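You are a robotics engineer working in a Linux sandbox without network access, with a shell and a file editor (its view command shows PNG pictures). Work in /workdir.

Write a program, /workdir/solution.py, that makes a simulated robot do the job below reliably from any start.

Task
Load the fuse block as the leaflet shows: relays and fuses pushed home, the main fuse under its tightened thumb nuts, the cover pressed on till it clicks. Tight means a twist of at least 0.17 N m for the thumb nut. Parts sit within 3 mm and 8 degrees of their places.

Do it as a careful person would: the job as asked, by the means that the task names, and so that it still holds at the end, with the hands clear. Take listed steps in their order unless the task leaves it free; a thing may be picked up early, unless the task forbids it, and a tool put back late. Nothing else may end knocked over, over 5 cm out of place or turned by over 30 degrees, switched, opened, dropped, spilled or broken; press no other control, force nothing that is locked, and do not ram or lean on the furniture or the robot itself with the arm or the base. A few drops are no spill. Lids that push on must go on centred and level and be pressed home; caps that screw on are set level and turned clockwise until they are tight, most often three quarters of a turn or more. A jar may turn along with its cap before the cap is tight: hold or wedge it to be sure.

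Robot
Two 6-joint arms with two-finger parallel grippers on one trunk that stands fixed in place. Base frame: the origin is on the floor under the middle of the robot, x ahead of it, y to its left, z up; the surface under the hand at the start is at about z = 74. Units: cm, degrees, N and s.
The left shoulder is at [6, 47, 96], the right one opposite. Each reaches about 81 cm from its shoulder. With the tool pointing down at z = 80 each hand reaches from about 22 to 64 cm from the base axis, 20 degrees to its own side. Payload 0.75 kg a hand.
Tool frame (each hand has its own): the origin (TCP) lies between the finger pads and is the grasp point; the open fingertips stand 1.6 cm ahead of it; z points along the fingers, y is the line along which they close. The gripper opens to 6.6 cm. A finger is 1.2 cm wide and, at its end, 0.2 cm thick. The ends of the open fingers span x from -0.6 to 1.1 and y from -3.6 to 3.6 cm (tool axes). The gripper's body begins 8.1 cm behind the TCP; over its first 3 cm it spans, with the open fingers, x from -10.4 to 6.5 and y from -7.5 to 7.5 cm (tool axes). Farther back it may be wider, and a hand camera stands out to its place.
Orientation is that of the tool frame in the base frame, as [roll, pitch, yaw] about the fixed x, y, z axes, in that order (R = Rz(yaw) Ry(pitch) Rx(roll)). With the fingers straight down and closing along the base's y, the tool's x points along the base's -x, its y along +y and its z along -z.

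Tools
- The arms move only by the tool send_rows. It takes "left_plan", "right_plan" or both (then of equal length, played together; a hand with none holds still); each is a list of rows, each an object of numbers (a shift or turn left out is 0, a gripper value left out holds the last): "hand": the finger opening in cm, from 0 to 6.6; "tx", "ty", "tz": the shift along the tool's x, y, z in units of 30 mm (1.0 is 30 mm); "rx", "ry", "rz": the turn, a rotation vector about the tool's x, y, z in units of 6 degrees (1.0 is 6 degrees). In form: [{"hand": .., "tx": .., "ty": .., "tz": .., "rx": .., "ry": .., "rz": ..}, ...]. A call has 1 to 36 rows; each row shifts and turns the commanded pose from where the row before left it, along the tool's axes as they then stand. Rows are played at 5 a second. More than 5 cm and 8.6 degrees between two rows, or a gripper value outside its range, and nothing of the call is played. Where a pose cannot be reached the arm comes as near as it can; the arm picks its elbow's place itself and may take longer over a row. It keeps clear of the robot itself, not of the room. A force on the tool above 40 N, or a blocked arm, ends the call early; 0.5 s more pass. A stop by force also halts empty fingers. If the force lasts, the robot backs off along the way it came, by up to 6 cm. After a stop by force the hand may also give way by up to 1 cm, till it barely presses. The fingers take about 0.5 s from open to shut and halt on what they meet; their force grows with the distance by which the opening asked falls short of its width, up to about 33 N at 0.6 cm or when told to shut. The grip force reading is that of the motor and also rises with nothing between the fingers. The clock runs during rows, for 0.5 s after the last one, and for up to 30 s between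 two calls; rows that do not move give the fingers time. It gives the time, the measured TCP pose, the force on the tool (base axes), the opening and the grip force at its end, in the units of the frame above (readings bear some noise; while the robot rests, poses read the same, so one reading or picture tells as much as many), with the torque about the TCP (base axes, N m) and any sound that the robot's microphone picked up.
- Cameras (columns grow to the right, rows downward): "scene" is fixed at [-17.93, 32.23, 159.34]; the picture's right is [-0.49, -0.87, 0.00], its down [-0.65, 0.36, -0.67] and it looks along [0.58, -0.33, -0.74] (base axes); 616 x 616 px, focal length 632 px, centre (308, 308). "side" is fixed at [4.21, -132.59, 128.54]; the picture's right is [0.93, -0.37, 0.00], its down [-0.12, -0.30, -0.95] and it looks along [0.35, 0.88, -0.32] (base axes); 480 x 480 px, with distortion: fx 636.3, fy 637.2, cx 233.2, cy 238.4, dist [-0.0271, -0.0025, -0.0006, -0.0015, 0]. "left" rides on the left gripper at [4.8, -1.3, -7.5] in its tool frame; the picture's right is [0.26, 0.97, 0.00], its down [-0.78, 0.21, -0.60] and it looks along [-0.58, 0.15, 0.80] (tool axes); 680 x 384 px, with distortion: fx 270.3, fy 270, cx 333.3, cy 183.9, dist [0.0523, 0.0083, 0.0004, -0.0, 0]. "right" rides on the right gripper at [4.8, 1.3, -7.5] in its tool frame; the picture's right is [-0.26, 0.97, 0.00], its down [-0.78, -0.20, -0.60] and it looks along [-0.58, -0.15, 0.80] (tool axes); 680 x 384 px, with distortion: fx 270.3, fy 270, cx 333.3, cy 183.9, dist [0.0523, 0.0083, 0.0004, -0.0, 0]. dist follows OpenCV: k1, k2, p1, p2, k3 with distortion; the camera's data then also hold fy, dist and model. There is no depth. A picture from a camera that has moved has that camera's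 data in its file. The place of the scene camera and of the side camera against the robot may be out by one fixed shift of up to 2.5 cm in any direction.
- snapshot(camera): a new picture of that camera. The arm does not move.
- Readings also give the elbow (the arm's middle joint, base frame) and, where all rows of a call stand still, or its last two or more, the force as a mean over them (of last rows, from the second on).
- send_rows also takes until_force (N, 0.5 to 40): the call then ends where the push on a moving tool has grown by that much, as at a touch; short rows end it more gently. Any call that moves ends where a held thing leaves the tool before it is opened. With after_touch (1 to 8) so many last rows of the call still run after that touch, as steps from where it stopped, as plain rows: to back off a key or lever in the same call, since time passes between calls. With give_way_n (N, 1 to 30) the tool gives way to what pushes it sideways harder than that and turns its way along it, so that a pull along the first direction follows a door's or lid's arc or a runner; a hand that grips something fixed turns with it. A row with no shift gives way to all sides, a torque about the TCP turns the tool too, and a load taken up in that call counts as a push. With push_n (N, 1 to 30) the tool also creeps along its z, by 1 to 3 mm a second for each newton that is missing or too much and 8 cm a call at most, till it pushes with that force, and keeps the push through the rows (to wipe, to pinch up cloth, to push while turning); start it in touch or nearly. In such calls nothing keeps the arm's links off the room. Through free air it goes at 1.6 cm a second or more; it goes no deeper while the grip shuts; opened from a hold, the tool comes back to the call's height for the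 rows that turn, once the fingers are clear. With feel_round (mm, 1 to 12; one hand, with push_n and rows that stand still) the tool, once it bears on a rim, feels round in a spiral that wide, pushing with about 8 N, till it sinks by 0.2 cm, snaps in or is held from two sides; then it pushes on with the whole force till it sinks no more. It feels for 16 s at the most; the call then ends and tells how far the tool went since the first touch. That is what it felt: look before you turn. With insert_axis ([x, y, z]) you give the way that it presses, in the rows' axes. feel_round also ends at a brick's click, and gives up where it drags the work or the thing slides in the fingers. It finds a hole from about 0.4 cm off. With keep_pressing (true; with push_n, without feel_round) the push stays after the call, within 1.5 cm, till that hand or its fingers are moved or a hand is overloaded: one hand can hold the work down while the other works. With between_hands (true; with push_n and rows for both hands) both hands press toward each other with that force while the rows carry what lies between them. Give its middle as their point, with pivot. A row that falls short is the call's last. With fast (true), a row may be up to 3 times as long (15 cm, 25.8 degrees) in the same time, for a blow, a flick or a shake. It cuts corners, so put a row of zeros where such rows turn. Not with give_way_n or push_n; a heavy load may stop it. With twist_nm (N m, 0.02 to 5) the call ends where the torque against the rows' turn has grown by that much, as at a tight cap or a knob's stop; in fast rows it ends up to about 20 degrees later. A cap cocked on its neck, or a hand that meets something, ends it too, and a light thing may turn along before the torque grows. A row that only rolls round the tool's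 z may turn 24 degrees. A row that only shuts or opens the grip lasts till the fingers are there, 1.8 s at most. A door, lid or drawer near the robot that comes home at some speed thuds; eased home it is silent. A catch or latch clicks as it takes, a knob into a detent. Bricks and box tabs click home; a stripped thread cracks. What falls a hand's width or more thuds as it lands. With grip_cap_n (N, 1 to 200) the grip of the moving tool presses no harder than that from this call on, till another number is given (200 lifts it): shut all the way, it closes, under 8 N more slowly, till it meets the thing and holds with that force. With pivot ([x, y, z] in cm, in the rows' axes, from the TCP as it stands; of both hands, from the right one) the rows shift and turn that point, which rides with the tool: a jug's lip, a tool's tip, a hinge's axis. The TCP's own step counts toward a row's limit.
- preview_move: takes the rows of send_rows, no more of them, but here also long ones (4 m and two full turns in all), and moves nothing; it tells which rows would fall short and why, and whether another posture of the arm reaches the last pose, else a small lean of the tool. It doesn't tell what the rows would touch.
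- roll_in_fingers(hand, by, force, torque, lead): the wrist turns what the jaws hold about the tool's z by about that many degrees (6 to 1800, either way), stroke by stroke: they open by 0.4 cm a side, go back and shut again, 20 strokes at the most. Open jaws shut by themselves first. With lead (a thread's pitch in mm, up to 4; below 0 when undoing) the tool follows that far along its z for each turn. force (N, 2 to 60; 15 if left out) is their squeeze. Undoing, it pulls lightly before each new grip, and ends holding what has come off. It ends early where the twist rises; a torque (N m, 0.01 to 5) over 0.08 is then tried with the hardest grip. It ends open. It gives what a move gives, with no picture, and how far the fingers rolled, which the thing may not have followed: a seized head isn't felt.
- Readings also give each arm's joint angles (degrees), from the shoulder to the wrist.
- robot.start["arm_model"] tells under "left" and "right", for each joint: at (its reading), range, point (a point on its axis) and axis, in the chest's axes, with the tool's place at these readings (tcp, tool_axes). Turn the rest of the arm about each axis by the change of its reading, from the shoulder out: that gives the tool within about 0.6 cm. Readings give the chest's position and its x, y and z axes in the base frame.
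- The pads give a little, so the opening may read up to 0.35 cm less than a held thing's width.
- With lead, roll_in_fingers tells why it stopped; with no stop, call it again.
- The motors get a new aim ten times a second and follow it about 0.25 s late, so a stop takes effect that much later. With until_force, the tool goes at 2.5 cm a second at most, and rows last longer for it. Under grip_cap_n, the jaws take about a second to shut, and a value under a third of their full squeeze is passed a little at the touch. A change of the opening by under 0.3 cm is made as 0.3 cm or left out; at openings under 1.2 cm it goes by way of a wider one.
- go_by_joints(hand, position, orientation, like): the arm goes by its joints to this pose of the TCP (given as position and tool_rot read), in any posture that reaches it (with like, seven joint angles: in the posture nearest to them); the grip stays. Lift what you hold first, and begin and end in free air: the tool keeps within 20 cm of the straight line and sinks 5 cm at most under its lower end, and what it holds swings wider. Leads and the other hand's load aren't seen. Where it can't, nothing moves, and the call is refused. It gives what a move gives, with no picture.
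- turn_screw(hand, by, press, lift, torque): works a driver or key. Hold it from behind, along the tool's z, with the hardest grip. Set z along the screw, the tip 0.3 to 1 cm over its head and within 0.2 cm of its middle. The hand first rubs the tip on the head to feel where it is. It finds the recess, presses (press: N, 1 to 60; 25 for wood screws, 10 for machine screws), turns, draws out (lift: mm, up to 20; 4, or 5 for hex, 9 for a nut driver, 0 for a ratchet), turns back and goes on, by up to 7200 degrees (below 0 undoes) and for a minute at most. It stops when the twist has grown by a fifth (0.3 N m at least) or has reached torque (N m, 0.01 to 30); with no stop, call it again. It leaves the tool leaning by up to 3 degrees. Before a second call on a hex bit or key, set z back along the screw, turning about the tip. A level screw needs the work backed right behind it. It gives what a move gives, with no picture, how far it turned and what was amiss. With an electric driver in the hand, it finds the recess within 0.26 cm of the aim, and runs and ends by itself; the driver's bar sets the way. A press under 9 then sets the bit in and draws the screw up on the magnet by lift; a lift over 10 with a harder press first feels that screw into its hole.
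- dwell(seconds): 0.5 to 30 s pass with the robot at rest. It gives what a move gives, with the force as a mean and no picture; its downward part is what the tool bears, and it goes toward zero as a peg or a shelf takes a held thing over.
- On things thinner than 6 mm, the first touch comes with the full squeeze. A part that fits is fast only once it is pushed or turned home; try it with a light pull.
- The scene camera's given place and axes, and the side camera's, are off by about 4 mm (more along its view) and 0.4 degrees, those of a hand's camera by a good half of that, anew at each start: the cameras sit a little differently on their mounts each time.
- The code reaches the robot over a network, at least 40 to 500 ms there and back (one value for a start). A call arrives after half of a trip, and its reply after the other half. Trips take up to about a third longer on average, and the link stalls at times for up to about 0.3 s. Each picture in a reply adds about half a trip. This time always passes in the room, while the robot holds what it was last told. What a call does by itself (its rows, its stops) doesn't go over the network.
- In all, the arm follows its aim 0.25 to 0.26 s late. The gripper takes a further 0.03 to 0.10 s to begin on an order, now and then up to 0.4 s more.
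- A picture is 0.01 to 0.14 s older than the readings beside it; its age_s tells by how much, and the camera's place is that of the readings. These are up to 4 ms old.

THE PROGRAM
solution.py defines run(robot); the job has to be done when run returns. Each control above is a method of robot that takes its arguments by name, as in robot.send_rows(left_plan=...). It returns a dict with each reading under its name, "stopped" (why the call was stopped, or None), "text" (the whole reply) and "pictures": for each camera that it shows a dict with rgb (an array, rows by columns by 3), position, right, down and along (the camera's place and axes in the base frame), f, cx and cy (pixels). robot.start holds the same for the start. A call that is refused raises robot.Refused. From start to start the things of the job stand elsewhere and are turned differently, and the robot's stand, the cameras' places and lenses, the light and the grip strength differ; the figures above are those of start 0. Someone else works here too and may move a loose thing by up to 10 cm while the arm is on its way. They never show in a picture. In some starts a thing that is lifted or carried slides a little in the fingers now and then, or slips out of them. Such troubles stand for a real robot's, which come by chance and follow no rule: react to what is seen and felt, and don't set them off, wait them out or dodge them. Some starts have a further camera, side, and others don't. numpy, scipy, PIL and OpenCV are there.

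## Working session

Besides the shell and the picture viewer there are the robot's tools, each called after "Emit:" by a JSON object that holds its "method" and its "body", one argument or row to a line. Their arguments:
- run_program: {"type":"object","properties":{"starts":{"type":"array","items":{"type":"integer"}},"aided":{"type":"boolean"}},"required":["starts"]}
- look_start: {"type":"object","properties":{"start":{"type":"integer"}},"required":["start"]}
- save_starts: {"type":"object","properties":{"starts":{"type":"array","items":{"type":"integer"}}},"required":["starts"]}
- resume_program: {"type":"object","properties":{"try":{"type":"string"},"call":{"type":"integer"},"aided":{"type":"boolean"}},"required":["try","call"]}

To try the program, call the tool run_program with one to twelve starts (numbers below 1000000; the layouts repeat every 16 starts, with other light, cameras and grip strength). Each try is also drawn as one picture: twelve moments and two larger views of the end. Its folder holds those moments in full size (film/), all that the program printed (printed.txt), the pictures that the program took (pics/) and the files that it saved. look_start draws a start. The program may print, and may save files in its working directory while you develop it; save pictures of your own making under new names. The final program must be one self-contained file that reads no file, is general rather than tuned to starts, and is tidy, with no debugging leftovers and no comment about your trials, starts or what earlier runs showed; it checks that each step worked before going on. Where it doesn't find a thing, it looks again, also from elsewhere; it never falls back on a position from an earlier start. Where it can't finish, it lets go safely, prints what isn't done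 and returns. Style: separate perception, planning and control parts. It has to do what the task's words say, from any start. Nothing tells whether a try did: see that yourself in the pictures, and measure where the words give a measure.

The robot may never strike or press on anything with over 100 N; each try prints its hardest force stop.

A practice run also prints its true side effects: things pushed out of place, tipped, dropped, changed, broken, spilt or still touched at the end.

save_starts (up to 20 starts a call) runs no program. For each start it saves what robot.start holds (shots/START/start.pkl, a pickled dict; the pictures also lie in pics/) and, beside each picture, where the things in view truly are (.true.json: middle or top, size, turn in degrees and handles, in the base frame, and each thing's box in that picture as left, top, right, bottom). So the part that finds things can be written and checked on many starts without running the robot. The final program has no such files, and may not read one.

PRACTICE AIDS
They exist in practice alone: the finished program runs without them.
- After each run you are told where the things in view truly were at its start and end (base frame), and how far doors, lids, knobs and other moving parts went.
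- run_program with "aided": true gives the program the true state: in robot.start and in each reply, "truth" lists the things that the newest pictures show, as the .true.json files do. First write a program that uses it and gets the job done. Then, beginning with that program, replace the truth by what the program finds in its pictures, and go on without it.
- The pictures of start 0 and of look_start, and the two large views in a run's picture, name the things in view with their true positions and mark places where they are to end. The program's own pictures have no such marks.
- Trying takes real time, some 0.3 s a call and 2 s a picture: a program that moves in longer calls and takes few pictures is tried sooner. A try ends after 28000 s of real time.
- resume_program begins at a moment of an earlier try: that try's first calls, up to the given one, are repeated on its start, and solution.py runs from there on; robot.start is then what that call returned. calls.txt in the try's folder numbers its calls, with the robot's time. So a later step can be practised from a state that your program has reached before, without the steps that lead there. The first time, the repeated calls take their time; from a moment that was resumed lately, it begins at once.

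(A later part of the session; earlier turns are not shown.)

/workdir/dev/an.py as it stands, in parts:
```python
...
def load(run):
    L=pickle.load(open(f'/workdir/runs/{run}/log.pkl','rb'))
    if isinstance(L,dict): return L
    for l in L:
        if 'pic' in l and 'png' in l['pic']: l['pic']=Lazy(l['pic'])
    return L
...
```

```bash
cd /workdir && cat src/f_arm.py
```

```text
# ======================================================================================
# Control
# ======================================================================================


class Trouble(Exception):
    """A step didn't work out."""


class Dropped(Trouble):
    """A piece has left the fingers."""


class Chain:
    """The kinematics of one arm, as its readings see it."""

    def __init__(self, model, chest):
        self.real = [k for k, axis in enumerate(model["axis"]) if norm(axis) > 0.5]
        self.rest, self.limits = np.array(model["at"])[self.real], np.array(model["range"])[self.real]
        self.points = carry(chest, np.array(model["point"])[self.real])
        self.axes = np.array([chest[:3, :3] @ model["axis"][k] / norm(model["axis"][k]) for k in self.real])
        self.tool = chest @ frame(Rotation.from_matrix(np.transpose(model["tool_axes"])).as_matrix(), model["tcp"])

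    def forward(self, joints):
        """The tool's pose, and its step for a degree of each joint."""
        turns = Rotation.from_rotvec(self.axes * (joints - self.rest)[:, None], degrees=True).as_matrix()
        pose, points, axes = np.eye(4), [], []
        for point, axis, rot in zip(self.points, self.axes, turns):
            points.append(carry(pose, point))
            axes.append(pose[:3, :3] @ axis)
            pose = pose @ frame(rot, point - rot @ point)
        pose = pose @ self.tool
        return pose, np.hstack([np.radians(np.cross(axes, pose[:3, 3] - points)), axes]).T

    def inverse(self, goal, joints):
        """Joint angles near the given ones for a pose, and how far they fall short of it."""
        weights = np.array([1.0, 1.0, 1.0, 0.3, 0.3, 0.3])
        for _ in range(60):
            pose, slope = self.forward(joints)
            miss, slope = between(pose, goal) * weights, slope * weights[:, None]
            if norm(miss) < 1e-3:
                break
            step = np.linalg.solve(slope.T @ slope + 2e-4 * np.eye(6), slope.T @ miss)
            joints = np.clip(joints + step * min(1.0, 15.0 / np.abs(step).max()), *self.limits.T)
        return joints, norm(miss)


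class Arm:
    """One arm. Poses are true ones in the room, but for `read` and `aim`, which the robot deals in.

    The joints are soft and stick, so the aim is put ahead of the goal, joint by joint: by the sag,
    by the lead that overcomes friction, and by what a wanted push winds them up.
    """

    SPRING = np.array([3.8, 3.8, 5.0, 1.2, 1.5, 1.2])    # N m per degree
    BAND = np.array([0.12, 0.88, 0.3, 0.12, 0.16, 0.1])  # degrees of lead that set a joint going
    OPEN = 6.6

    def __init__(self, robot, side, belief):
        self.robot, self.side, self.belief = robot, side, belief
        start = robot.start
        chest = frame(np.transpose(start["chest axes"]), start["chest position"])
        self.chain = Chain(start["arm_model"][side], chest)
        self.sag = np.array([0.0, -1.15, -0.6, 0.0, 0.0, 0.0])
        self.load, self.snapped = None, False
        self._note(start)
        self.aim = self.looked_from = self.read
        picture = start["pictures"][side]
        axes = Rotation.from_matrix(np.column_stack([picture["right"], picture["down"], picture["along"]]))
        self.mount = inv(self.read) @ frame(axes.as_matrix(), picture["position"])
        belief.reset(side, np.zeros(6), [0.7, 0.7, 0.7, 3.0, 3.0, 3.0])

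    @property
    def pose(self):
        return nudged(self.read, self.belief[self.side])

    def _note(self, reply):
        def reading(name):
            return np.array(reply[f"{self.side}_{name}"], float)

        self.reply, self.gap, self.force = reply, float(reading("finger_gap")), reading("force")
        self.snapped |= "snap" in reply["text"]
        self.read = turn("xyz", reading("tool_rot"))
        self.read[:3, 3] = reading("position")
        self.joints, _ = self.chain.inverse(self.read, reading("joint angles")[self.chain.real])

    def solve(self, goal):
        """Joint angles that truly bring the tool to a pose, and how far they fall short."""
        return self.chain.inverse(nudged(goal, -self.belief[self.side]), self.joints)

    def reaches(self, *goals):
        """Whether the tool gets to these poses with every joint clear of its limits."""
        for goal in goals:
            joints, short = self.solve(goal)
            if short > 0.05 or np.abs(joints[:, None] - self.chain.limits).min() < 4.0:
                return False
        return True

    def jump(self, goal):
        """Goes through free air by the joints, which also tells exactly where the aim lies."""
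        angles = Rotation.from_matrix(goal[:3, :3]).as_euler("xyz", degrees=True)
        self._note(self.robot.go_by_joints(hand=self.side, position=goal[:3, 3].tolist(), orientation=angles.tolist(),
                                           like=self.reply[f"{self.side}_joint angles"]))
        self.aim = goal

    def _send(self, legs, still=1, gap=None, **options):
        """Leads the aim along (pose, cm per row) legs."""
        rows, aim = [], self.aim
        for goal, pace in legs:
            step = between(aim, goal)
            count = int(max(1, np.ceil(norm(step[:3]) / pace), np.ceil(norm(step[3:]) / min(8.0, 2.0 + 2.0 * pace))))
            for pose in [nudged(aim, step * k / count) for k in range(1, count + 1)]:
                row = to_step(inv(aim) @ pose) / (3, 3, 3, 6, 6, 6)
                rows.append((dict(zip(("tx", "ty", "tz", "rx", "ry", "rz"), row.tolist())), pose))
                aim = pose
        rows += [({}, aim) for _ in range(still)]
        if gap is not None:
            rows[0][0]["hand"] = float(np.clip(gap, 0.0, self.OPEN))
        for first in range(0, len(rows), 36):
            batch = rows[first:first + 36]
            self._note(self.robot.send_rows(**{f"{self.side}_plan": [row for row, _ in batch]}, **options))
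            self.aim = batch[-1][1]
            if self.reply["stopped"]:
                self.aim, self.sag = self.read, np.zeros(6)
            #D trace('send', side=self.side, aim=self.aim, read=self.read, pose=self.pose, force=self.force, gap=self.gap, rows=len(batch), plan=[row for row, _ in batch], sag=self.sag.copy(), text=self.reply['text'], stopped=self.reply['stopped'])
            if self.load and self.gap < self.load.width - 0.5:
                lost, self.load = self.load, None
                raise Dropped(f"the {lost.name} has slipped out of the fingers")
            if any("out of reach" in key for key in self.reply):
                self.aim = self.read
                raise Trouble(f"the {self.side} hand can't reach so far")
            if self.reply["stopped"]:
                return False
        return True

    def move(self, goal, pace=0.3, push=None, gap=None):
        """One step toward a pose; with `push` the tool bears down on something with that force (N)."""
        before, (want, short) = self.joints, self.solve(goal)
        if short > 0.05:
            raise Trouble(f"the {self.side} hand can't reach so far")
        way = np.clip((want - before) / 0.04, -1.0, 1.0)
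        lead = self.sag + self.BAND * way
        if push is not None:
            lead = lead + np.degrees(self.chain.forward(want)[1][2] * -push) / 100 / self.SPRING
        legs = [(self.chain.forward(want + lead)[0], pace)]
        if norm(between(self.pose, goal)[:3]) > pace:
            legs.insert(0, (self.chain.forward(before + lead)[0], 4.0))
        else:
            legs = [(legs[0][0], 4.0)]
        free = self._send(legs, gap=gap)
        if free and push is None:
            moved = self.joints - before
            way = np.where(np.abs(moved) > np.maximum(0.06, 0.4 * self.BAND), np.sign(moved), way)
            self.sag += 0.5 * (want + lead - self.joints - self.BAND * way - self.sag)
        #D trace('move', side=self.side, goal=goal, miss=between(goal, self.pose), push=push, dq=self.joints - want, way=way)
        return free

    def go(self, goal, pace, gap=None):
        """A move through free air. Near full stretch the joints' friction alone can read as a blow and stop it."""
        if not any(self.move(goal, pace * share, gap=gap) for share in (1.0, 0.4, 0.3)):
            raise Trouble(f"something stops the {self.side} arm")

    def lift(self, by, pace):
        self.go(shift(z=by) @ self.pose, pace)

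    def travel(self, goal, gap=None, height=87.0):
        """Goes up to a height that clears the things on the table, across, and down to a pose."""
        if self.pose[2, 3] < height - 0.5:
            self.lift(height - self.pose[2, 3], 1.5)
        if goal[2, 3] < height - 0.5:
            self.go(shift(z=height - goal[2, 3]) @ goal, 3.0, gap)
        self.go(goal, 3.0 if goal[2, 3] > height - 0.5 else 1.0, gap)

    def settle(self, goal, within, pace=0.3, tries=4):
        """Steps toward a pose till the tool is that near it across."""
        for _ in range(tries):
            self.move(goal, pace)
            if norm(between(self.pose, goal)[:2]) < within:
                return

    def grip(self, gap, **options):
        self._send([], still=4, gap=gap, **options)

    def roll(self, by, still=1):
        """Rolls the wrist alone, clockwise; gives the twist that it then bears (N m)."""
        self._send([(self.aim @ turn("z", by), 4.0)], still=still)
        return float(self.reply[f"{self.side}_moment"][2])

    def look(self):
        """A picture from the hand's camera; the reading error may have drifted with the posture."""
        step = between(self.looked_from, self.read)
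        far, round_by = min(norm(step[:3]), 40.0), min(norm(step[3:]), 60.0)
        self.belief.loosen(self.side, np.repeat([0.01 + 0.015 * far + 0.005 * round_by,
                                                 0.03 + 0.03 * far + 0.015 * round_by], 3))
        self.looked_from = self.read
        picture = self.robot.snapshot(camera=self.side)["pictures"][self.side]
        #D trace('look', gap=self.gap, side=self.side, pic=picture, read=self.read, mount=self.mount, mean=self.belief.mean.copy(), cov=self.belief.cov.copy(), spans=dict(self.belief.spans))
        shot = Shot(picture, self.side, self.read, self.mount)
        for finger in fingers(self.gap):
            shot.hide(carry(inv(self.mount), finger))
        return shot
```

```bash
cd /workdir && cat src/g_hand.py
```

```text
class Hand:
    """An arm at work on the table and the block; `held` is the pose of its piece's top in the tool's frame."""

    def __init__(self, arm, block):
        self.arm, self.block = arm, block
        self.held = self.rest = None

    @property
    def kind(self):
        return self.arm.load

    @property
    def top(self):
        return self.arm.pose @ self.held

    def park(self):
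        self.arm.travel(parked(self.arm.side), height=90.0)

    # ---- looking

    def calibrate(self):
        """Finds where the camera sits on the hand."""
        arm = self.arm
        found = [(2.0, arm.mount)]
        for view in bare_table(arm.side):
            arm.travel(view, arm.OPEN)
            found.append(find_mount(arm.look(), arm.gap))
            if found[-1][0] > 6.0:
                break
        arm.mount = max(found, key=lambda entry: entry[0])[1]
        #D say('mount', arm.side, arm.mount[:3, 3], len(found) - 1)

    def seek(self, thing, views=None):
        """Looks for a thing from one view after another."""
        arm = self.arm
        for view in views or viewpoints(arm.side):
            if arm.reaches(view):
                arm.travel(view, arm.OPEN)
                shot = arm.look()
                if thing is not self.block:
                    shot.hide(carry(self.block.seen(shot), cuboid(7.5, 10.5, 0.0, 2.8)))
                if thing.find(shot, view[:2, 3] - (0, 5 * SIGN[arm.side]), 22.0):
                    #D say('found', thing.name, arm.belief[thing.name], 'from', view[:3, 3])
                    return
        raise Trouble(f"the {thing.name} is nowhere to be seen")

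    def measure(self, shot, slack=(0.05, 0.1, 0.1, 0.3, 0.3, 1.0)):
        """Measures the piece in the fingers anew."""
        slack = np.multiply(slack, (1, 1, 1, 1, 1, 1 if self.kind.period else 0.01))
        seen = find_piece(shot, self.kind, inv(self.arm.mount) @ self.held, slack)
        if seen is not None:
            #D moved = to_step(inv(self.held) @ self.arm.mount @ seen)
            #D if norm(moved[:3]) > 0.25: say('  SLID', moved)
            self.held = self.arm.mount @ seen
        #D else: say('  unseen in hand')

    def reckon(self, place):
        """How the held piece's foot lies to where it belongs."""
        foot = shift(z=-self.kind.height)
        return to_step(inv(self.block.pose @ place.top @ foot) @ self.top @ foot)

    def offset(self, place):
        """The same after a fresh look. Low on the block, the cover's seal can't be told from the block's edge."""
        shot = self.arm.look()
        #D if not self.block.sight(shot): say('  block unseen')
        #F self.block.sight(shot)
        if self.kind is not COVER or self.reckon(place)[2] > place.lip:
            self.measure(shot)
        #D say('  ', _sys._getframe(1).f_code.co_name, self.reckon(place), 'F', self.arm.force[2], 'stop' * bool(self.arm.reply['stopped']), sounds(self.arm))
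        return self.reckon(place)

    def inspect(self, place, height=0.0, play=0.3):
        """How a piece that has been let go, about `height` over its home, lies to that home; None if not seen."""
        shot = self.arm.look()
        #D if not self.block.sight(shot): say('  block unseen')
        #F self.block.sight(shot)
        home, slack = self.block.seen(shot) @ place.top, (play, play, 0.5, 0.1, 0.1, 3.0 if place.kind.period else 0.01)
        seen = find_piece(shot, place.kind, home @ shift(z=height), np.array(slack))
        #D say('  inspect', place.name, None if seen is None else to_step(inv(home) @ seen))
        return None if seen is None else to_step(inv(home) @ seen)

    # ---- picking up and putting down

    def close_in(self, thing, spot, plan):
        """Brings the open fingers round a piece; gives its pose on the thing and the grasp, or None if it is gone."""
        arm = self.arm
        kind, spin, grasp = plan(thing.pose @ spot)
        arm.travel(hovering(thing.pose @ spot @ spin @ grasp, 9.0), kind.width + 1.6)
        shot = arm.look()
        if arm.side == "right":
            self.block.regain(shot)
        if not thing.find(shot, thing.pose[:2, 3], 3.0):
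            return None
        _, spin, grasp = plan(thing.pose @ spot)
        for height, pace in ((5.0, 0.8), (2.4, 0.5), (0.0, 0.3)):
            arm.settle(hovering(thing.pose @ spot @ spin @ grasp, height), 0.5 if height > 3 else 0.25, pace, tries=2)
            if not thing.track(arm.look()):
                return None
        return spot @ spin, grasp

    def take(self, thing, spot, kind, goal, leans, boxes=()):
        """Picks up the piece at `spot` on a thing, with a grasp that also reaches the goal."""
        arm = self.arm

        def plan(top):
            chosen = plan_grasp(arm, kind, top, goal, leans, [box.pose for box in boxes])
            if chosen is None:
                raise Trouble(f"the {kind.name} is out of reach")
            return kind, *chosen

        for _ in range(4):
            if not thing.known:
                self.seek(thing)
            found = self.close_in(thing, spot, plan)
            if found:
                break
            #D say('LOST', thing.name)
            thing.known = False
        else:
            raise Trouble(f"the {kind.name} isn't where it was seen")
        spot, grasp = found
        arm.grip(0.0)
        if abs(arm.gap - kind.width) > 0.35:
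            arm.grip(max(arm.gap, kind.width) + 1.0)
            raise Trouble(f"the fingers didn't close on the {kind.name}")
        arm.belief.loosen(thing.name, (0.05, 0.05, 0.2))
        thing.track(arm.look())
        off = to_step(grasp @ inv(arm.pose) @ thing.pose @ spot)
        #D say('take', kind.name, 'gap', arm.gap, 'off', off, 'lean', np.degrees(np.arcsin(grasp[2, 0])))
        arm.load, self.held = kind, inv(grasp) @ from_step(off * (0, 1, 1, 1, 0, 0))
        self.rest = self.top
        arm.lift(2.5, 0.4)
        arm.lift(4.0, 1.5)
        self.measure(arm.look(), (0.1, 0.15, 0.15, 0.4, 0.5, 1.5))

    def tool_for(self, top):
        return top @ inv(self.held)

    def release(self):
        gap, self.arm.load = self.kind.width + 1.0, None
        self.arm.grip(gap)

    def let_go(self):
        self.release()
        self.arm.lift(2.5, 0.4)
        self.arm.lift(2.5, 1.0)

    def set_down(self, top):
        """Stands the held piece on the table."""
        arm = self.arm
        arm.travel(hovering(self.tool_for(top), 3.0), height=83.5 + max(3.5, self.kind.height))
        self.block.regain(arm.look())
        arm.settle(self.tool_for(shift(z=0.6) @ top), 0.2)
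        for _ in range(8):
            height = self.top[2, 3]
            arm.move(self.tool_for(shift(z=height - top[2, 3] - 0.3) @ top), 0.1, push=1.0)
            #D say('  down', self.top[2, 3] - top[2, 3], arm.force[2])
            if self.top[2, 3] > height - 0.08 and height < top[2, 3] + 0.4:
                break
        loose = Loose(arm.belief, self.kind)
        loose.expect(self.top)
        loose.known = True
        self.let_go()
        return loose

    # ---- fitting

    def over(self, place, height, offset=(0.0, 0.0)):
        """The tool pose that holds the piece at a height over its home."""
        return self.tool_for(self.block.pose @ place.top @ shift(*offset, height))

    def bring(self, place):
        """Carries the held piece to a little above its place."""
        arm = self.arm
        arm.travel(hovering(self.over(place, 0.0), place.lip + 4.5), height=83.5 + max(3.5, self.kind.height))
        #D if not self.block.regain(arm.look()): say('  block not regained')
        #F self.block.regain(arm.look())
        arm.move(self.over(place, place.lip + 1.8), 0.5)
        self.offset(place)

    def line_up(self, place, offset):
        """Lowers the held piece, looking as it goes, till it is about to touch."""
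        for height, within in ((0.8, 0.3), (0.35, 0.12)):
            self.arm.settle(self.over(place, place.lip + height, offset), within, 0.25)
            self.offset(place)
        self.arm.settle(self.over(place, place.lip + 0.2, offset), 0.06, 0.1, tries=3)

    def rub(self, place, offsets):
        """Bears lightly on the place and slides the piece from one offset to the next; gives where it sank in."""
        lag = np.zeros(2)
        for wanted in offsets:
            self.arm.move(self.over(place, place.entered - 0.2, wanted + lag), 0.1, push=1.0)
            off = self.reckon(place)
            #D say('     rub', wanted, off, self.arm.force[2])
            if off[2] < place.entered + 0.1:
                return off[:2]
            lag += 0.4 * (wanted - off[:2])
        return None

    def holds_fast(self):
        """Pulls lightly at the held piece."""
        before = self.arm.pose
        self.arm.move(shift(z=1.0) @ before, 0.3, push=0.0)
        #D say('  pull', self.arm.pose[2, 3] - before[2, 3], self.arm.force[2])
        return self.arm.pose[2, 3] < before[2, 3] + 0.25

    def enter(self, place):
        """Sets the held piece into its place."""
        self.bring(place)
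        self.arm.snapped = False
        for offsets in search_strokes():
            self.line_up(place, offsets[0])
            caught = self.rub(place, offsets)
            if caught is not None:
                self.arm.move(self.over(place, place.entered - 0.4, caught), 0.1, push=3.0)
                if self.offset(place)[2] < place.entered:
                    return
            if self.holds_fast():
                return
        raise Trouble(f"the {self.kind.name} doesn't go into its place")

    def press(self, place):
        """Pushes ever harder till the piece snaps home; tells whether it did."""
        arm, off = self.arm, self.reckon(place)
        for force in (8.0, 14.0, 19.0, 24.0, 28.0, 32.0, 35.0):
            if arm.snapped and off[2] < 0.25:
                break
            arm.move(self.over(place, min(0.0, off[2] - 0.4), off[:2] / 2), 0.2, push=force)
            off = self.offset(place)
        arm.move(arm.pose, push=0.0)
        #D say('  snapped', arm.snapped)
        return arm.snapped

    def snap_in(self, place):
        """Sets the held piece into its place, presses it home and lets go."""
        for _ in range(3):
            self.enter(place)
            if self.press(place) or self.holds_fast():
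                break
        self.let_go()
        if not self.arm.snapped:
            raise Trouble(f"the {place.kind.name} doesn't snap home")

    # ---- thumb nuts

    def start_thread(self, stud):
        """Stands the held nut on a stud, turns it till the thread holds it, and lets go."""
        for _ in range(3):
            self.enter(stud)
            for _ in range(8):
                self.arm.roll(20.0)
            caught = self.holds_fast()
            if caught:
                self.release()
            self.arm.roll(-160.0)
            if caught:
                return
        raise Trouble(f"the thread of the {stud.name} doesn't take the nut")

    def stroke(self, stud, tips, swing, step, limit):
        """Grips the nut with the fingertips so high over the block, and turns it in steps from +swing to -swing
        or till the twist passes a limit; gives the twists."""
        arm, twists = self.arm, []
        tool = self.block.pose @ shift(stud.x, stud.y, tips + 1.6) @ down(swing) @ shift(x=-0.05)
        for _ in range(4):
            if np.abs(between(arm.pose, tool) / (0.15, 0.15, 0.12, 2.0, 2.0, 4.0)).max() > 1.0:
                arm.move(tool)
        #D at = (inv(arm.pose) @ tool)[:3, 3]; lag = []
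        arm.grip(0.0)
        while len(twists) * step < 2 * swing and max(twists, default=0.0) < limit and arm.gap > NUT.width - 0.25:
            twists.append(arm.roll(step, still=1 if step > 10 else 3))
            #D lag.append(to_step(inv(arm.read) @ arm.aim)[5])
        #D say('  stroke', tips, at, 'gap', arm.gap, np.array(twists), 'lag', np.round(lag, 1), sounds(arm))
        arm.grip(NUT.width + 0.9)
        arm.roll(-step * len(twists))
        return twists

    def run_down(self, stud):
        """Turns a nut down its stud with long strokes, above the fuse's body; gives the twist of the free run."""
        height, idle = 0.6, [0.05]
        for _ in range(30):
            off = self.inspect(stud, height, 0.05)
            height = height - 0.04 if off is None else off[2]
            limit = np.median(idle) + 0.12
            twists = self.stroke(stud, 2.35, 60.0, 15.0 if height < 0.15 else 40.0, limit)
            if max(twists, default=0.0) > limit and height < 0.15 or height < -0.05:
                return np.median(idle)
            idle += twists
        raise Trouble(f"the nut doesn't run down the {stud.name}")

    def tighten(self, stud, idle):
        """Turns the nut with short strokes and a deeper grip till two of them have met the twist that is wanted."""
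        limit, met = idle + TIGHT, 0
        for _ in range(20):
            met += max(self.stroke(stud, 1.75, 20.0, 4.0, limit), default=0.0) > limit
            if met == 2:
                self.arm.lift(4.0, 0.6)
                return
        raise Trouble(f"the nut on the {stud.name} doesn't come tight")
```

```bash
cd /workdir && cat src/h_job.py exp/trace.py build.py
```

```text
# ======================================================================================
# The job
# ======================================================================================


class Job:
    """The steps of the leaflet. A step that has raised Trouble can be begun again."""

    def __init__(self, robot):
        belief = Belief()
        self.block, self.tray, self.cover = Block(belief), Tray(belief), Loose(belief, COVER)
        self.left, self.right = (Hand(Arm(robot, side, belief), self.block) for side in ("left", "right"))
        self.working, self.stray, self.spare = self.left, None, None

    def steps(self):
        return ([("finding the block", self.get_ready)]
                + [(f"the {socket.kind.name} at {socket.name}", partial(self.plug, socket))
                   for socket in RELAY_SOCKETS + FUSE_SOCKETS]
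                + [("the main fuse", self.lay_main_fuse)]
                + [step for stud in STUDS for step in (
                    (f"the nut on the {stud.name}", partial(self.start_nut, stud)),
                    (f"tightening the nut on the {stud.name}", partial(self.tighten_nut, stud)))]
                + [("the cover", self.close_cover)])

    def use(self, hand):
        """Takes the other hand out of the way."""
        if hand is not self.working:
            self.working.park()
            self.working = hand
        return hand

    def get_ready(self):
        for hand in (self.right, self.left):
            hand.arm.jump(parked(hand.arm.side))
        self.working = self.right
        for hand in (self.right, self.left):
            self.use(hand).calibrate()
        self.left.seek(self.block, [overlook("left", x, y, 92.0) for x, y in ((46, 3), (44, 10), (40, -3))])

    def spare_spot(self, kind):
        """A free spot on the table to stand a piece on."""
        arm = self.left.arm
        arm.travel(overlook("left", 35.0, 5.0, 96.0), arm.OPEN)
        shot = arm.look()
        self.block.regain(shot)
        return shift(*free_spot(shot, arm.belief.camera(shot)), TABLE_Z + kind.height)

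    def fetch_plug_in(self, socket):
        """Gets a socket's part into a hand that reaches the socket; into the right one by way of the table."""
        kind, seat, leans = socket.kind, self.block.pose @ socket.top, (30.0, 35.0, 40.0)
        direct = plan_grasp(self.left.arm, kind, shift(35.0, 20.0, BLOCK_Z), seat, leans) is not None
        if self.stray is None:
            hand, hole = self.use(self.left), next(hole for hole in self.tray.filled if hole.kind is kind)
            goal = seat if direct else self.spare_spot(kind)
            hand.take(self.tray, hole.top, kind, goal, leans)
            self.tray.filled.remove(hole)
            self.stray = Loose(hand.arm.belief, kind) if direct else hand.set_down(goal)
            if direct:
                return hand
        hand = self.use(self.left if direct else self.right)
        hand.take(self.stray, np.eye(4), kind, seat, leans)
        return hand

    def plug(self, socket):
        #D say('PLUG', socket.name)
        hand = self.working if self.working.kind else self.fetch_plug_in(socket)
        hand.snap_in(socket)
        off = hand.inspect(socket)
        if off is not None and off[2] > 0.3:
            raise Trouble(f"the {socket.kind.name} stands proud")
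        self.block.filled.append(socket)
        self.stray = None

    def fetch(self, loose, place, leans):
        """Gets a piece from the table into the right hand, with the fingers clear of the block and the cover."""
        hand = self.use(self.right)
        if not hand.kind:
            if not self.cover.known:
                hand.seek(self.cover)
            boxes = () if loose is self.cover else (self.block, self.cover)
            hand.take(loose, np.eye(4), loose.kind, self.block.pose @ place.top, leans, boxes)
        return hand

    def lay_main_fuse(self):
        hand = self.fetch(Loose(self.block.belief, MAIN_FUSE), MAIN_SEAT, (0.0, -10.0, -20.0, 10.0, 20.0))
        hand.enter(MAIN_SEAT)
        hand.arm.move(hand.arm.pose, push=0.0)
        hand.let_go()
        if hand.inspect(MAIN_SEAT, play=0.1) is None:
            raise Trouble("the main fuse isn't on its studs")

    def start_nut(self, stud):
        self.fetch(Loose(self.block.belief, NUT), stud, (0.0,)).start_thread(stud)

    def tighten_nut(self, stud):
        self.right.tighten(stud, self.right.run_down(stud))

    def close_cover(self):
        self.fetch(self.cover, LEDGE, (20.0, 30.0, 10.0, 40.0)).snap_in(LEDGE)

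    def attempt(self, step, tries=3):
        for left in reversed(range(tries)):
            try:
                return step()
            except Trouble as trouble:
                #D say('RETRY', trouble)
                if not left:
                    raise
                print(f"Trying again: {trouble}.")

    def stand_back(self):
        """Puts down what is still held and takes the hands away."""
        hand = self.working
        if hand.kind:
            hand.set_down(level(*hand.rest[:2, 3], heading(hand.rest), TABLE_Z + hand.kind.height))
        hand.park()


def run(robot):
    #D robot = Tap(robot)
    job = Job(robot)
    steps = job.steps()
    try:
        while steps:
            job.attempt(steps[0][1])
            steps.pop(0)
            #D checkpoint(job, robot, str(len(steps))); save()
        print("The fuse block is loaded and closed.")
    except (Trouble, robot.Refused) as trouble:
        #D say('TROUBLE', trouble)
        print(f"Stopped: {trouble}. Not done: {'; '.join(name for name, _ in steps)}.")
    try:
        job.stand_back()
    except (Trouble, robot.Refused) as trouble:
        print(f"The hands couldn't be taken clear: {trouble}.")
    #D save()
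import pickle as _pickle, traceback as _tb, sys as _sys
LOG=[]
def trace(tag, **k):
    if 'pic' in k:
        p=dict(k['pic']); p['png']=cv2.imencode('.png',np.ascontiguousarray(p.pop('rgb')))[1]; k['pic']=p
    f=_sys._getframe(1); where=[]
    while f and f.f_code.co_name!='run': where.append(f.f_code.co_name); f=f.f_back
    LOG.append(dict(tag=tag, where=where[::-1], **k))
def save(): _pickle.dump(LOG, open('log.pkl','wb'))
def say(*a):
    s=' '.join(np.array2string(np.asarray(x),precision=2,suppress_small=True,floatmode='fixed',sign=' ',max_line_width=200) if isinstance(x,(np.ndarray,float,np.floating)) else str(x) for x in a)
    LOG.append(dict(tag='say',text=s))

def sounds(arm):
    return ' '.join(l[:150] for l in arm.reply['text'].split('\n') if 'sound' in l or 'click' in l or 'heard' in l)

import types as _types
class Tap:
    def __init__(s, robot, n=0): s._r=robot; s.n=n; s.start=robot.start; s.Refused=robot.Refused; s.clock=0.0
    def __getattr__(s, k):
        f=getattr(s._r,k)
        def call(**kw):
            s.n+=1; r=f(**kw); s.clock=r.get('clock',s.clock); return r
        return call
def _shared(robot):
    m=_types.ModuleType(__name__); m.__dict__.update(globals()); _sys.modules[__name__]=m
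    d={'robot':robot}
    for k,v in list(globals().items()):
        for i,x in (enumerate(v) if isinstance(v,(list,tuple)) else v.items() if isinstance(v,dict) else [('',v)]):
            if isinstance(x,(Kind,Place,Shape)) and not k.startswith('_'): d[f'{k}{i}']=x
    return d
def checkpoint(obj, robot, name):
    ids={id(v):k for k,v in _shared(robot).items()}
    with open(f'cp_{name}.pkl','wb') as f:
        p=_pickle.Pickler(f); p.persistent_id=lambda o: ids.get(id(o)); p.dump((robot.n,robot.clock,obj))
    say('CHECKPOINT',name,robot.n,robot.clock)
def revive(robot, path):
    d=_shared(robot)
    u=_pickle.Unpickler(open('/workdir/runs/'+path,'rb')); u.persistent_load=d.get
    robot.n,clock,obj=u.load(); say('REVIVED',robot.n,clock,robot.start['clock']); return obj
def extra(arm): return ' | '.join(l for l in arm.reply['text'].split('\n') if not l.startswith(('left_','chest','right_elbow','right_joint','right_pos','right_tool','clock')))
import sys,glob,re
args=sys.argv[1:]; final=args==['final']
parts=[open(f).read().strip('\n') for f in sorted(glob.glob('/workdir/src/*.py'))]
if not final: parts+=[open(f).read().strip('\n') for f in ['/workdir/exp/trace.py']+args]
text='\n\n\n'.join(parts)+'\n'
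drop,keep=('D','F') if final else ('F','D')
text=re.sub(r'^( *)#%s '%keep,r'\1',re.sub(r'^ *#%s .*\n'%drop,'',text,flags=re.M),flags=re.M)
open('/workdir/solution.py','w').write(text)
```

```bash
cd /workdir && cat dev/an.py dev/tail.py dev/crop.py dev/views.py dev/says.py dev/mv.py && ls runs | tail -12 && python3 dev/says.py 031_start19 | head -70
```

```text
import glob,sys,pickle,re,os,time
sys.path.insert(0,'/workdir/dev')
exec(compile(re.sub(r'^( *)#D ',r'\1','\n\n\n'.join(open(f).read() for f in sorted(glob.glob('/workdir/src/*.py'))),flags=re.M),'src','exec'))
exec(open('/workdir/exp/trace.py').read())
from viz import sheet
np.set_printoptions(precision=2,suppress=True,linewidth=220,sign=' ',floatmode='fixed')
def load(run):
    L=pickle.load(open(f'/workdir/runs/{run}/log.pkl','rb'))
    if isinstance(L,dict): return L
    for l in L:
        if 'pic' in l and 'png' in l['pic']: l['pic']=Lazy(l['pic'])
    return L
class Lazy(dict):
    def __missing__(s,k):
        if k=='rgb': return cv2.imdecode(s['png'],1)
        raise KeyError(k)
def last(n=None):
    R=sorted(os.listdir('/workdir/runs')); n=n or R[-1][:3]
    return [r for r in R if r.startswith(f'{int(n):03d}')]
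def restore(l):
    b=Belief(); b.mean,b.cov,b.spans=l['mean'].copy(),l['cov'].copy(),dict(l['spans'])
    shot=Shot(l['pic'],l['side'],l['read'],l['mount'])
    for f in fingers(l.get('gap',6.6)): shot.hide(carry(inv(l['mount']),f))
    return b,shot
def looks(run,pat): return [l for l in load(run) if l['tag']=='look' and re.fullmatch(pat,l.get('what') or '/'.join(l['where'][:-1]))]
exec(open('/workdir/dev/an.py').read())
L=load(sys.argv[1]); n=int(sys.argv[2]); e=int(sys.argv[3]) if len(sys.argv)>3 else len(L)
for i,l in list(enumerate(L))[e-n:e]:
    w='/'.join(l.get('where',[])[1:4])
    if l['tag']=='send': print(i,'send',w,l['pose'][:3,3],'gap',l['gap'],'F',np.round(l['force']),l['stopped'] or '',re.findall('heard.*',l['text']))
    elif l['tag']=='say': print(i,re.sub(' +',' ',l['text'])[:140])
    elif l['tag'] in('piece','follow','guess'): print(i,' ',l['tag'],{k:(np.round(v,2) if k in('score','left') else v) for k,v in l.items() if k in('name','good','of','n','step','score')})
    elif l['tag']=='look': print(i,'look',w)
exec(open('/workdir/dev/an.py').read())
# usage: crop.py run cols x0,y0,x1,y1 scale pattern [slice]
L=load(sys.argv[1]); x0,y0,x1,y1=map(int,sys.argv[3].split(',')); ims=[];lab=[]
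for i,l in enumerate(L):
    if l['tag']=='look' and (re.fullmatch(sys.argv[5],'/'.join(l['where'][:-1])) or re.fullmatch(sys.argv[5],str(i))):
        ims.append(l['pic']['rgb'][y0:y1,x0:x1]); lab.append(f"{i} {l['where'][-2]}")
if len(sys.argv)>6: k=eval(f"np.r_[{sys.argv[6]}]"); ims=[ims[i] for i in k]; lab=[lab[i] for i in k]
sheet(ims,int(sys.argv[2]),'/tmp/a.png',lab,float(sys.argv[4])); print(len(ims))
exec(open('/workdir/dev/an.py').read())
# usage: views.py cols scale run:pattern ...
ims=[];lab=[]
for a in sys.argv[3:]:
    run,pat=a.split(':'); L=load(run)
    for i,l in enumerate(L):
        if 'pic' in l:
            w=l.get('what') or '/'.join(l['where'][-3:-1])
            if re.fullmatch(pat,w) or re.fullmatch(pat,str(i)): ims.append(l['pic']['rgb']); lab.append(f'{i} {w}')
sheet(ims,int(sys.argv[1]),'/tmp/a.png',lab,float(sys.argv[2])); print(len(ims))
exec(open('/workdir/dev/an.py').read())
L=load(sys.argv[1]); pat=sys.argv[2] if len(sys.argv)>2 else ''
for l in L:
    if l['tag']=='say' and re.search(pat,l['text']): print(re.sub(r' +',' ',l['text']))
exec(open('/workdir/dev/an.py').read())
# usage: mv.py run from_regex count [skip]
L=load(sys.argv[1]); i0=[i for i,l in enumerate(L) if l['tag']=='say' and re.search(sys.argv[2],l['text'])][int(sys.argv[4]) if len(sys.argv)>4 else 0]
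n=0
for l in L[i0:]:
    if l['tag']=='send': s=l
    if l['tag']=='move':
        print('   ',l['where'][-2][:8].ljust(8),'miss',l['miss'][:3],'dq',l['dq'][:5],'way',np.round(l['way'][:5]).astype(int),'sag',s['sag'][:3],'F',np.round(s['force']).astype(int),l['push'] if l['push'] is not None else '', s['rows'], s['stopped'] or ''); n+=1
    if l['tag']=='say': print(re.sub(' +',' ',l['text'])[:110])
    if n>=int(sys.argv[3]): break
027_start0
028_start0
029_start0
030_start0
030_start12
030_start4
031_start17
031_start19
031_start20
031_start21
031_start28
031_start29
rises [ 12.31 18.08 13.68 20.15 14.01 19.96] [-0.20 0.34 -0.15]
mount right [ 4.51 1.45 -7.63] 1
rises [ 1.34 18.10 10.62 19.05 7.65 19.55] [ 0.22 -0.21 -0.39]
rises [ 0.10 18.39 0.20 19.96 0.21 18.51] [-0.10 -0.35 0.35]
rises [ 6.73 18.02 6.29 18.40 5.66 18.62] [ 0.22 -0.21 -0.39]
rises [ 0.08 13.02 12.44 -0.08 -0.38 0.01] [-0.01 0.34 0.82]
mount left [ 5.04 -1.31 -7.85] 4
found block [48.02 -3.78 2.61] from [ 46.00 3.00 92.00]
CHECKPOINT 21 25 45.90
PLUG K1
found tray [ 34.31 25.38 3.97] from [ 44.00 32.00 96.00]
take black relay gap 2.69 off [-0.03 -0.03 0.02 -0.11 0.31 -0.51] lean 30.00
 bring [ 0.04 0.25 2.44 0.21 0.42 0.21] F 3.50 
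 line_up [ 0.05 0.27 1.57 0.20 0.30 0.19] F 2.80 
 line_up [ 0.14 0.03 1.41 -0.06 -0.24 0.23] F 2.10 
 rub [ 0.00 0.00] [ 0.03 0.01 0.87 -0.15 -0.16 -0.12] 6.20
 enter [ 0.04 0.02 0.82 -0.14 -0.14 0.08] F 7.70 
 press [ 0.04 0.00 0.51 -0.27 0.06 0.10] F 17.50 
 press [ 0.03 0.00 0.06 -0.17 0.36 0.06] F 18.90 heard: snap
 snapped True
 inspect K1 [ 0.04 0.02 0.08 -0.00 0.00 0.08]
CHECKPOINT 20 64 96.80
PLUG K2
take white relay gap 2.69 off [ 0.03 0.04 0.02 -0.04 0.05 -0.08] lean 35.00
 bring [ 0.35 -0.03 3.58 -0.27 -0.06 0.01] F -0.40 
 line_up [-0.01 0.11 1.23 0.24 0.52 0.27] F 2.80 
 line_up [-0.08 0.04 1.36 0.14 0.11 -0.18] F 1.60 
 rub [ 0.00 0.00] [-0.02 -0.00 0.83 -0.06 -0.22 0.05] 6.20
 enter [ 0.01 -0.00 0.71 0.07 0.00 0.11] F 8.80 
 press [ 0.00 -0.01 0.42 -0.19 0.47 0.42] F 18.10 
 press [ 0.00 -0.04 -0.02 -0.28 0.35 0.61] F 20.20 heard: snap
 snapped True
 inspect K2 [ 0.01 -0.01 -0.08 -0.00 0.00 0.53]
CHECKPOINT 19 102 148.20
PLUG K3
spots [ 0.11 0.18 0.11 0.71 0.26]
take black relay gap 2.69 off [-0.02 -0.04 0.09 -0.04 0.13 -0.21] lean 30.00
 down 0.03 6.90
 down 0.04 9.70
take black relay gap 2.69 off [-0.01 -0.00 -0.01 -0.25 0.33 0.31] lean 30.00
 bring [ 0.11 -0.05 3.64 0.46 -0.59 0.19] F 0.50 
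 line_up [ 0.53 0.53 3.60 1.64 -1.30 -0.38] F 25.30 
 line_up [ 0.55 0.59 3.61 1.94 -1.35 -0.25] F 26.30 
 rub [ 0.00 0.00] [ 0.61 0.76 3.54 2.34 -1.10 -0.18] -0.40
 rub [-0.28 0.00] [ 0.27 0.38 3.53 2.44 -1.78 -0.49] 11.10
 rub [ 0.23 0.16] [ 0.43 0.57 3.52 2.65 -1.37 -0.62] 17.40
 rub [-0.09 -0.27] [-0.12 -0.12 3.53 2.53 -1.95 -0.19] 10.10
 rub [-0.09 0.27] [ 0.03 0.02 3.53 2.55 -1.28 -0.57] 17.80
 rub [ 0.23 -0.16] [ 0.02 0.01 3.53 2.63 -1.53 -0.23] 19.50
 pull 0.60 -7.90
 line_up [ 0.04 0.29 3.61 1.22 -0.61 0.11] F 11.30 
 line_up [ 0.39 0.66 3.57 1.91 -1.14 -0.05] F 31.20 
 rub [ 0.00 0.12] [ 0.58 0.90 3.53 2.01 -1.40 -0.11] 0.50
 rub [-0.10 0.38] [ 0.49 0.78 3.55 2.51 -2.17 -0.46] 11.30
 rub [ 0.23 -0.04] [ 0.40 0.72 3.53 3.01 -1.85 -0.43] 21.40
 rub [-0.28 0.11] [-0.08 0.08 3.53 2.41 -2.00 -0.46] 10.40
 rub [ 0.22 0.29] [ 0.24 0.35 3.52 2.53 -1.17 -0.53] 21.10
 rub [-0.08 -0.15] [ 0.18 0.24 3.56 2.80 -2.17 -0.15] 10.30
 pull 1.07 -5.10
 line_up [ 0.47 0.33 3.59 1.40 -0.88 0.05] F 22.10 
 line_up [ 0.61 0.48 3.61 2.11 -1.12 -0.24] F 27.60 
 rub [ 0.00 -0.12] [ 0.60 0.59 3.41 2.02 -0.95 -0.24] 1.80
 rub [ 0.21 0.06] [ 0.66 0.68 3.42 2.93 -1.75 -0.97] 19.10
 rub [-0.07 -0.39] [ 0.10 0.04 3.42 2.61 -2.07 -0.69] 11.60
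 rub [-0.10 0.14] [ 0.17 0.16 3.41 2.65 -1.67 -1.53] 18.40
 rub [ 0.24 -0.27] [ 0.16 0.15 3.41 3.02 -2.00 -1.03] 18.50
 rub [-0.28 -0.14] [-0.11 -0.07 3.41 2.83 -1.92 -1.28] 18.40
 pull 0.31 -7.40
 line_up [ 0.30 0.55 3.54 1.50 -1.03 -0.08] F 21.80 
 line_up [ 0.48 0.68 3.58 2.21 -1.11 -0.37] F 23.20 
```

```bash
cd /workdir && python3 - <<'E'
exec(open('/workdir/dev/an.py').read())
for run in ['031_start19','031_start29','031_start17','031_start20']:
    L=load(run)
    i0=[i for i,l in enumerate(L) if l['tag']=='say' and 'PLUG K3' in l['text']][0]
    idx=[i for i,l in enumerate(L) if i>i0 and l['tag']=='look' and l['side']=='right'][:12]
    print(run,[(i,L[i]['where'][-2]) for i in idx])
    for i,l in list(enumerate(L))[idx[0]:idx[-1]]:
        if l['tag']=='follow': print('  ',i,l['where'][-4:-1],l['name'],l['n'],l['good'])
        if l['tag']=='look': print(i,'look',l['mean'][l['spans']['right']],l['mean'][l['spans']['block']])
E
```

```text
031_start19 [(310, 'close_in'), (318, 'close_in'), (322, 'close_in'), (326, 'close_in'), (329, 'take'), (336, 'take'), (344, 'bring'), (348, 'offset'), (360, 'offset'), (372, 'offset'), (405, 'offset'), (417, 'offset')]
310 look [ 0.00  0.00  0.00  0.00  0.00  0.00] [47.88 -3.89  0.50]
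   311 ['close_in', 'regain', '<genexpr>'] block 15 15
   313 ['close_in', 'find', 'track'] black relay 2 2
   315 ['close_in', 'find', 'track'] black relay 6 6
318 look [-0.16 -2.19  0.02  0.24 -2.51  1.52] [47.93 -2.90  0.04]
   319 ['take', 'close_in', 'track'] black relay 6 6
322 look [-0.17 -2.25 -0.02  0.29 -2.57  1.52] [47.93 -2.90  0.04]
   323 ['take', 'close_in', 'track'] black relay 6 6
326 look [-0.17 -2.26 -0.04  0.35 -2.61  1.54] [47.93 -2.89  0.06]
   327 ['take', 'close_in', 'track'] black relay 6 6
329 look [-0.18 -2.30 -0.07  0.47 -2.67  1.54] [47.93 -2.89  0.06]
   330 ['fetch_plug_in', 'take', 'track'] black relay 6 6
336 look [-0.18 -2.29 -0.08  0.48 -2.68  1.54] [47.93 -2.89  0.05]
344 look [-0.18 -2.29 -0.08  0.48 -2.68  1.54] [47.93 -2.89  0.05]
   345 ['bring', 'regain', '<genexpr>'] block 28 28
348 look [-0.13 -2.26 -0.06  0.18 -2.80  1.09] [47.93 -2.90  0.00]
   349 ['offset', 'sight', 'track'] block 30 30
360 look [-0.13 -2.26 -0.09  0.07 -2.83  1.06] [47.93 -2.90  0.01]
   361 ['offset', 'sight', 'track'] block 27 27
372 look [-0.13 -2.26 -0.07  0.06 -2.83  0.94] [47.93 -2.91 -0.06]
   373 ['offset', 'sight', 'track'] block 27 27
405 look [-0.12 -2.25 -0.08  0.07 -2.88  0.91] [47.93 -2.91 -0.04]
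   406 ['offset', 'sight', 'track'] block 28 28
031_start29 [(309, 'close_in'), (319, 'close_in'), (323, 'close_in'), (327, 'close_in'), (330, 'take'), (336, 'take'), (344, 'bring'), (348, 'offset'), (360, 'offset'), (372, 'offset'), (414, 'offset'), (426, 'offset')]
309 look [ 0.00  0.00  0.00  0.00  0.00  0.00] [47.96 -3.84  0.75]
   310 ['close_in', 'regain', '<genexpr>'] block 18 18
   314 ['close_in', 'find', 'track'] black relay 2 2
   316 ['close_in', 'find', 'track'] black relay 6 6
319 look [ 0.45 -0.29  0.30  1.37  1.34 -0.41] [47.76 -3.72  0.73]
   320 ['take', 'close_in', 'track'] black relay 6 6
323 look [ 0.50 -0.36  0.26  1.40  1.29 -0.43] [47.76 -3.72  0.71]
   324 ['take', 'close_in', 'track'] black relay 6 6
327 look [ 0.57 -0.41  0.20  1.49  1.31 -0.42] [47.76 -3.72  0.71]
   328 ['take', 'close_in', 'track'] black relay 6 6
330 look [ 0.60 -0.40  0.16  1.49  1.32 -0.43] [47.76 -3.71  0.71]
336 look [ 0.60 -0.40  0.16  1.49  1.32 -0.43] [47.76 -3.71  0.71]
344 look [ 0.60 -0.40  0.16  1.49  1.32 -0.43] [47.76 -3.71  0.71]
   345 ['bring', 'regain', '<genexpr>'] block 38 38
348 look [ 0.75 -2.82  0.41  2.78  0.75  4.20] [47.94 -3.26  4.13]
   349 ['offset', 'sight', 'track'] block 37 37
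360 look [ 0.51 -2.88  0.41  2.86  0.75  4.04] [47.92 -3.31  3.75]
   361 ['offset', 'sight', 'track'] block 36 36
372 look [ 0.50 -2.88  0.40  2.83  0.74  4.06] [47.92 -3.30  3.77]
   373 ['offset', 'sight', 'track'] block 36 36
414 look [ 0.51 -2.89  0.40  2.83  0.71  3.76] [47.91 -3.33  3.55]
   415 ['offset', 'sight', 'track'] block 31 31
031_start17 [(288, 'close_in'), (296, 'close_in'), (300, 'close_in'), (304, 'close_in'), (307, 'take'), (314, 'take'), (322, 'bring'), (326, 'offset'), (332, 'offset'), (340, 'offset'), (353, 'offset'), (359, 'offset')]
288 look [ 0.00  0.00  0.00  0.00  0.00  0.00] [47.71 -3.86 -0.15]
   289 ['close_in', 'regain', '<genexpr>'] block 16 16
   291 ['close_in', 'find', 'track'] black relay 2 2
   293 ['close_in', 'find', 'track'] black relay 6 6
296 look [-0.13 -0.04 -0.14 -0.91  0.92 -0.76] [47.77 -3.85 -0.12]
   297 ['take', 'close_in', 'track'] black relay 6 6
300 look [-0.22 -0.03 -0.17 -0.93  0.85 -0.77] [47.77 -3.85 -0.12]
   301 ['take', 'close_in', 'track'] black relay 6 6
304 look [-0.25 -0.01 -0.18 -0.95  0.82 -0.77] [47.77 -3.85 -0.11]
   305 ['take', 'close_in', 'track'] black relay 6 6
307 look [-0.26 -0.02 -0.19 -0.91  0.78 -0.76] [47.77 -3.85 -0.11]
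   308 ['fetch_plug_in', 'take', 'track'] black relay 6 6
314 look [-0.26 -0.02 -0.18 -0.90  0.79 -0.76] [47.77 -3.85 -0.11]
322 look [-0.26 -0.02 -0.18 -0.90  0.79 -0.76] [47.77 -3.85 -0.11]
   323 ['bring', 'regain', '<genexpr>'] block 55 55
326 look [-0.19 -0.11 -0.18 -0.63  0.63 -0.73] [47.78 -3.83  0.00]
   327 ['offset', 'sight', 'track'] block 49 49
332 look [-0.20 -0.11 -0.19 -0.64  0.63 -0.72] [47.78 -3.83  0.00]
   333 ['offset', 'sight', 'track'] block 47 47
340 look [-0.20 -0.09 -0.22 -0.68  0.65 -0.70] [47.78 -3.83 -0.00]
   341 ['offset', 'sight', 'track'] block 46 46
353 look [-0.19 -0.09 -0.21 -0.67  0.66 -0.71] [47.78 -3.83  0.01]
   354 ['offset', 'sight', 'track'] block 46 46
031_start20 [(298, 'close_in'), (306, 'close_in'), (312, 'close_in'), (316, 'close_in'), (319, 'take'), (326, 'take'), (334, 'bring'), (338, 'offset'), (344, 'offset'), (350, 'offset'), (371, 'offset'), (377, 'offset')]
298 look [ 0.00  0.00  0.00  0.00  0.00  0.00] [48.00 -3.59  0.03]
   299 ['close_in', 'regain', '<genexpr>'] block 15 15
   301 ['close_in', 'find', 'track'] black relay 2 2
   303 ['close_in', 'find', 'track'] black relay 6 6
306 look [ 0.37 -0.07  0.14  1.30  2.87 -5.73] [47.86 -3.54  0.38]
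   307 ['take', 'close_in', 'track'] black relay 6 6
312 look [ 0.49 -0.16  0.15  1.38  2.90 -5.79] [47.86 -3.55  0.30]
   313 ['take', 'close_in', 'track'] black relay 6 6
316 look [ 0.50 -0.23  0.15  1.55  2.93 -5.72] [47.86 -3.53  0.33]
   317 ['take', 'close_in', 'track'] black relay 6 6
319 look [ 0.56 -0.24  0.11  1.64  3.08 -5.79] [47.85 -3.54  0.27]
   320 ['fetch_plug_in', 'take', 'track'] black relay 6 6
326 look [ 0.56 -0.24  0.11  1.65  3.08 -5.78] [47.85 -3.54  0.27]
334 look [ 0.56 -0.24  0.11  1.65  3.08 -5.78] [47.85 -3.54  0.27]
   335 ['bring', 'regain', '<genexpr>'] block 52 52
338 look [ 0.28 -0.02  0.41  2.50  2.36 -5.33] [47.84 -3.56  0.03]
   339 ['offset', 'sight', 'track'] block 48 48
344 look [ 0.30 -0.04  0.39  2.40  2.27 -5.47] [47.84 -3.56  0.02]
   345 ['offset', 'sight', 'track'] block 45 45
350 look [ 0.33 -0.02  0.38  2.36  2.26 -5.46] [47.84 -3.56  0.04]
   351 ['offset', 'sight', 'track'] block 45 45
371 look [ 0.34 -0.03  0.40  2.35  2.31 -5.47] [47.84 -3.56  0.06]
   372 ['offset', 'sight', 'track'] block 44 44
```

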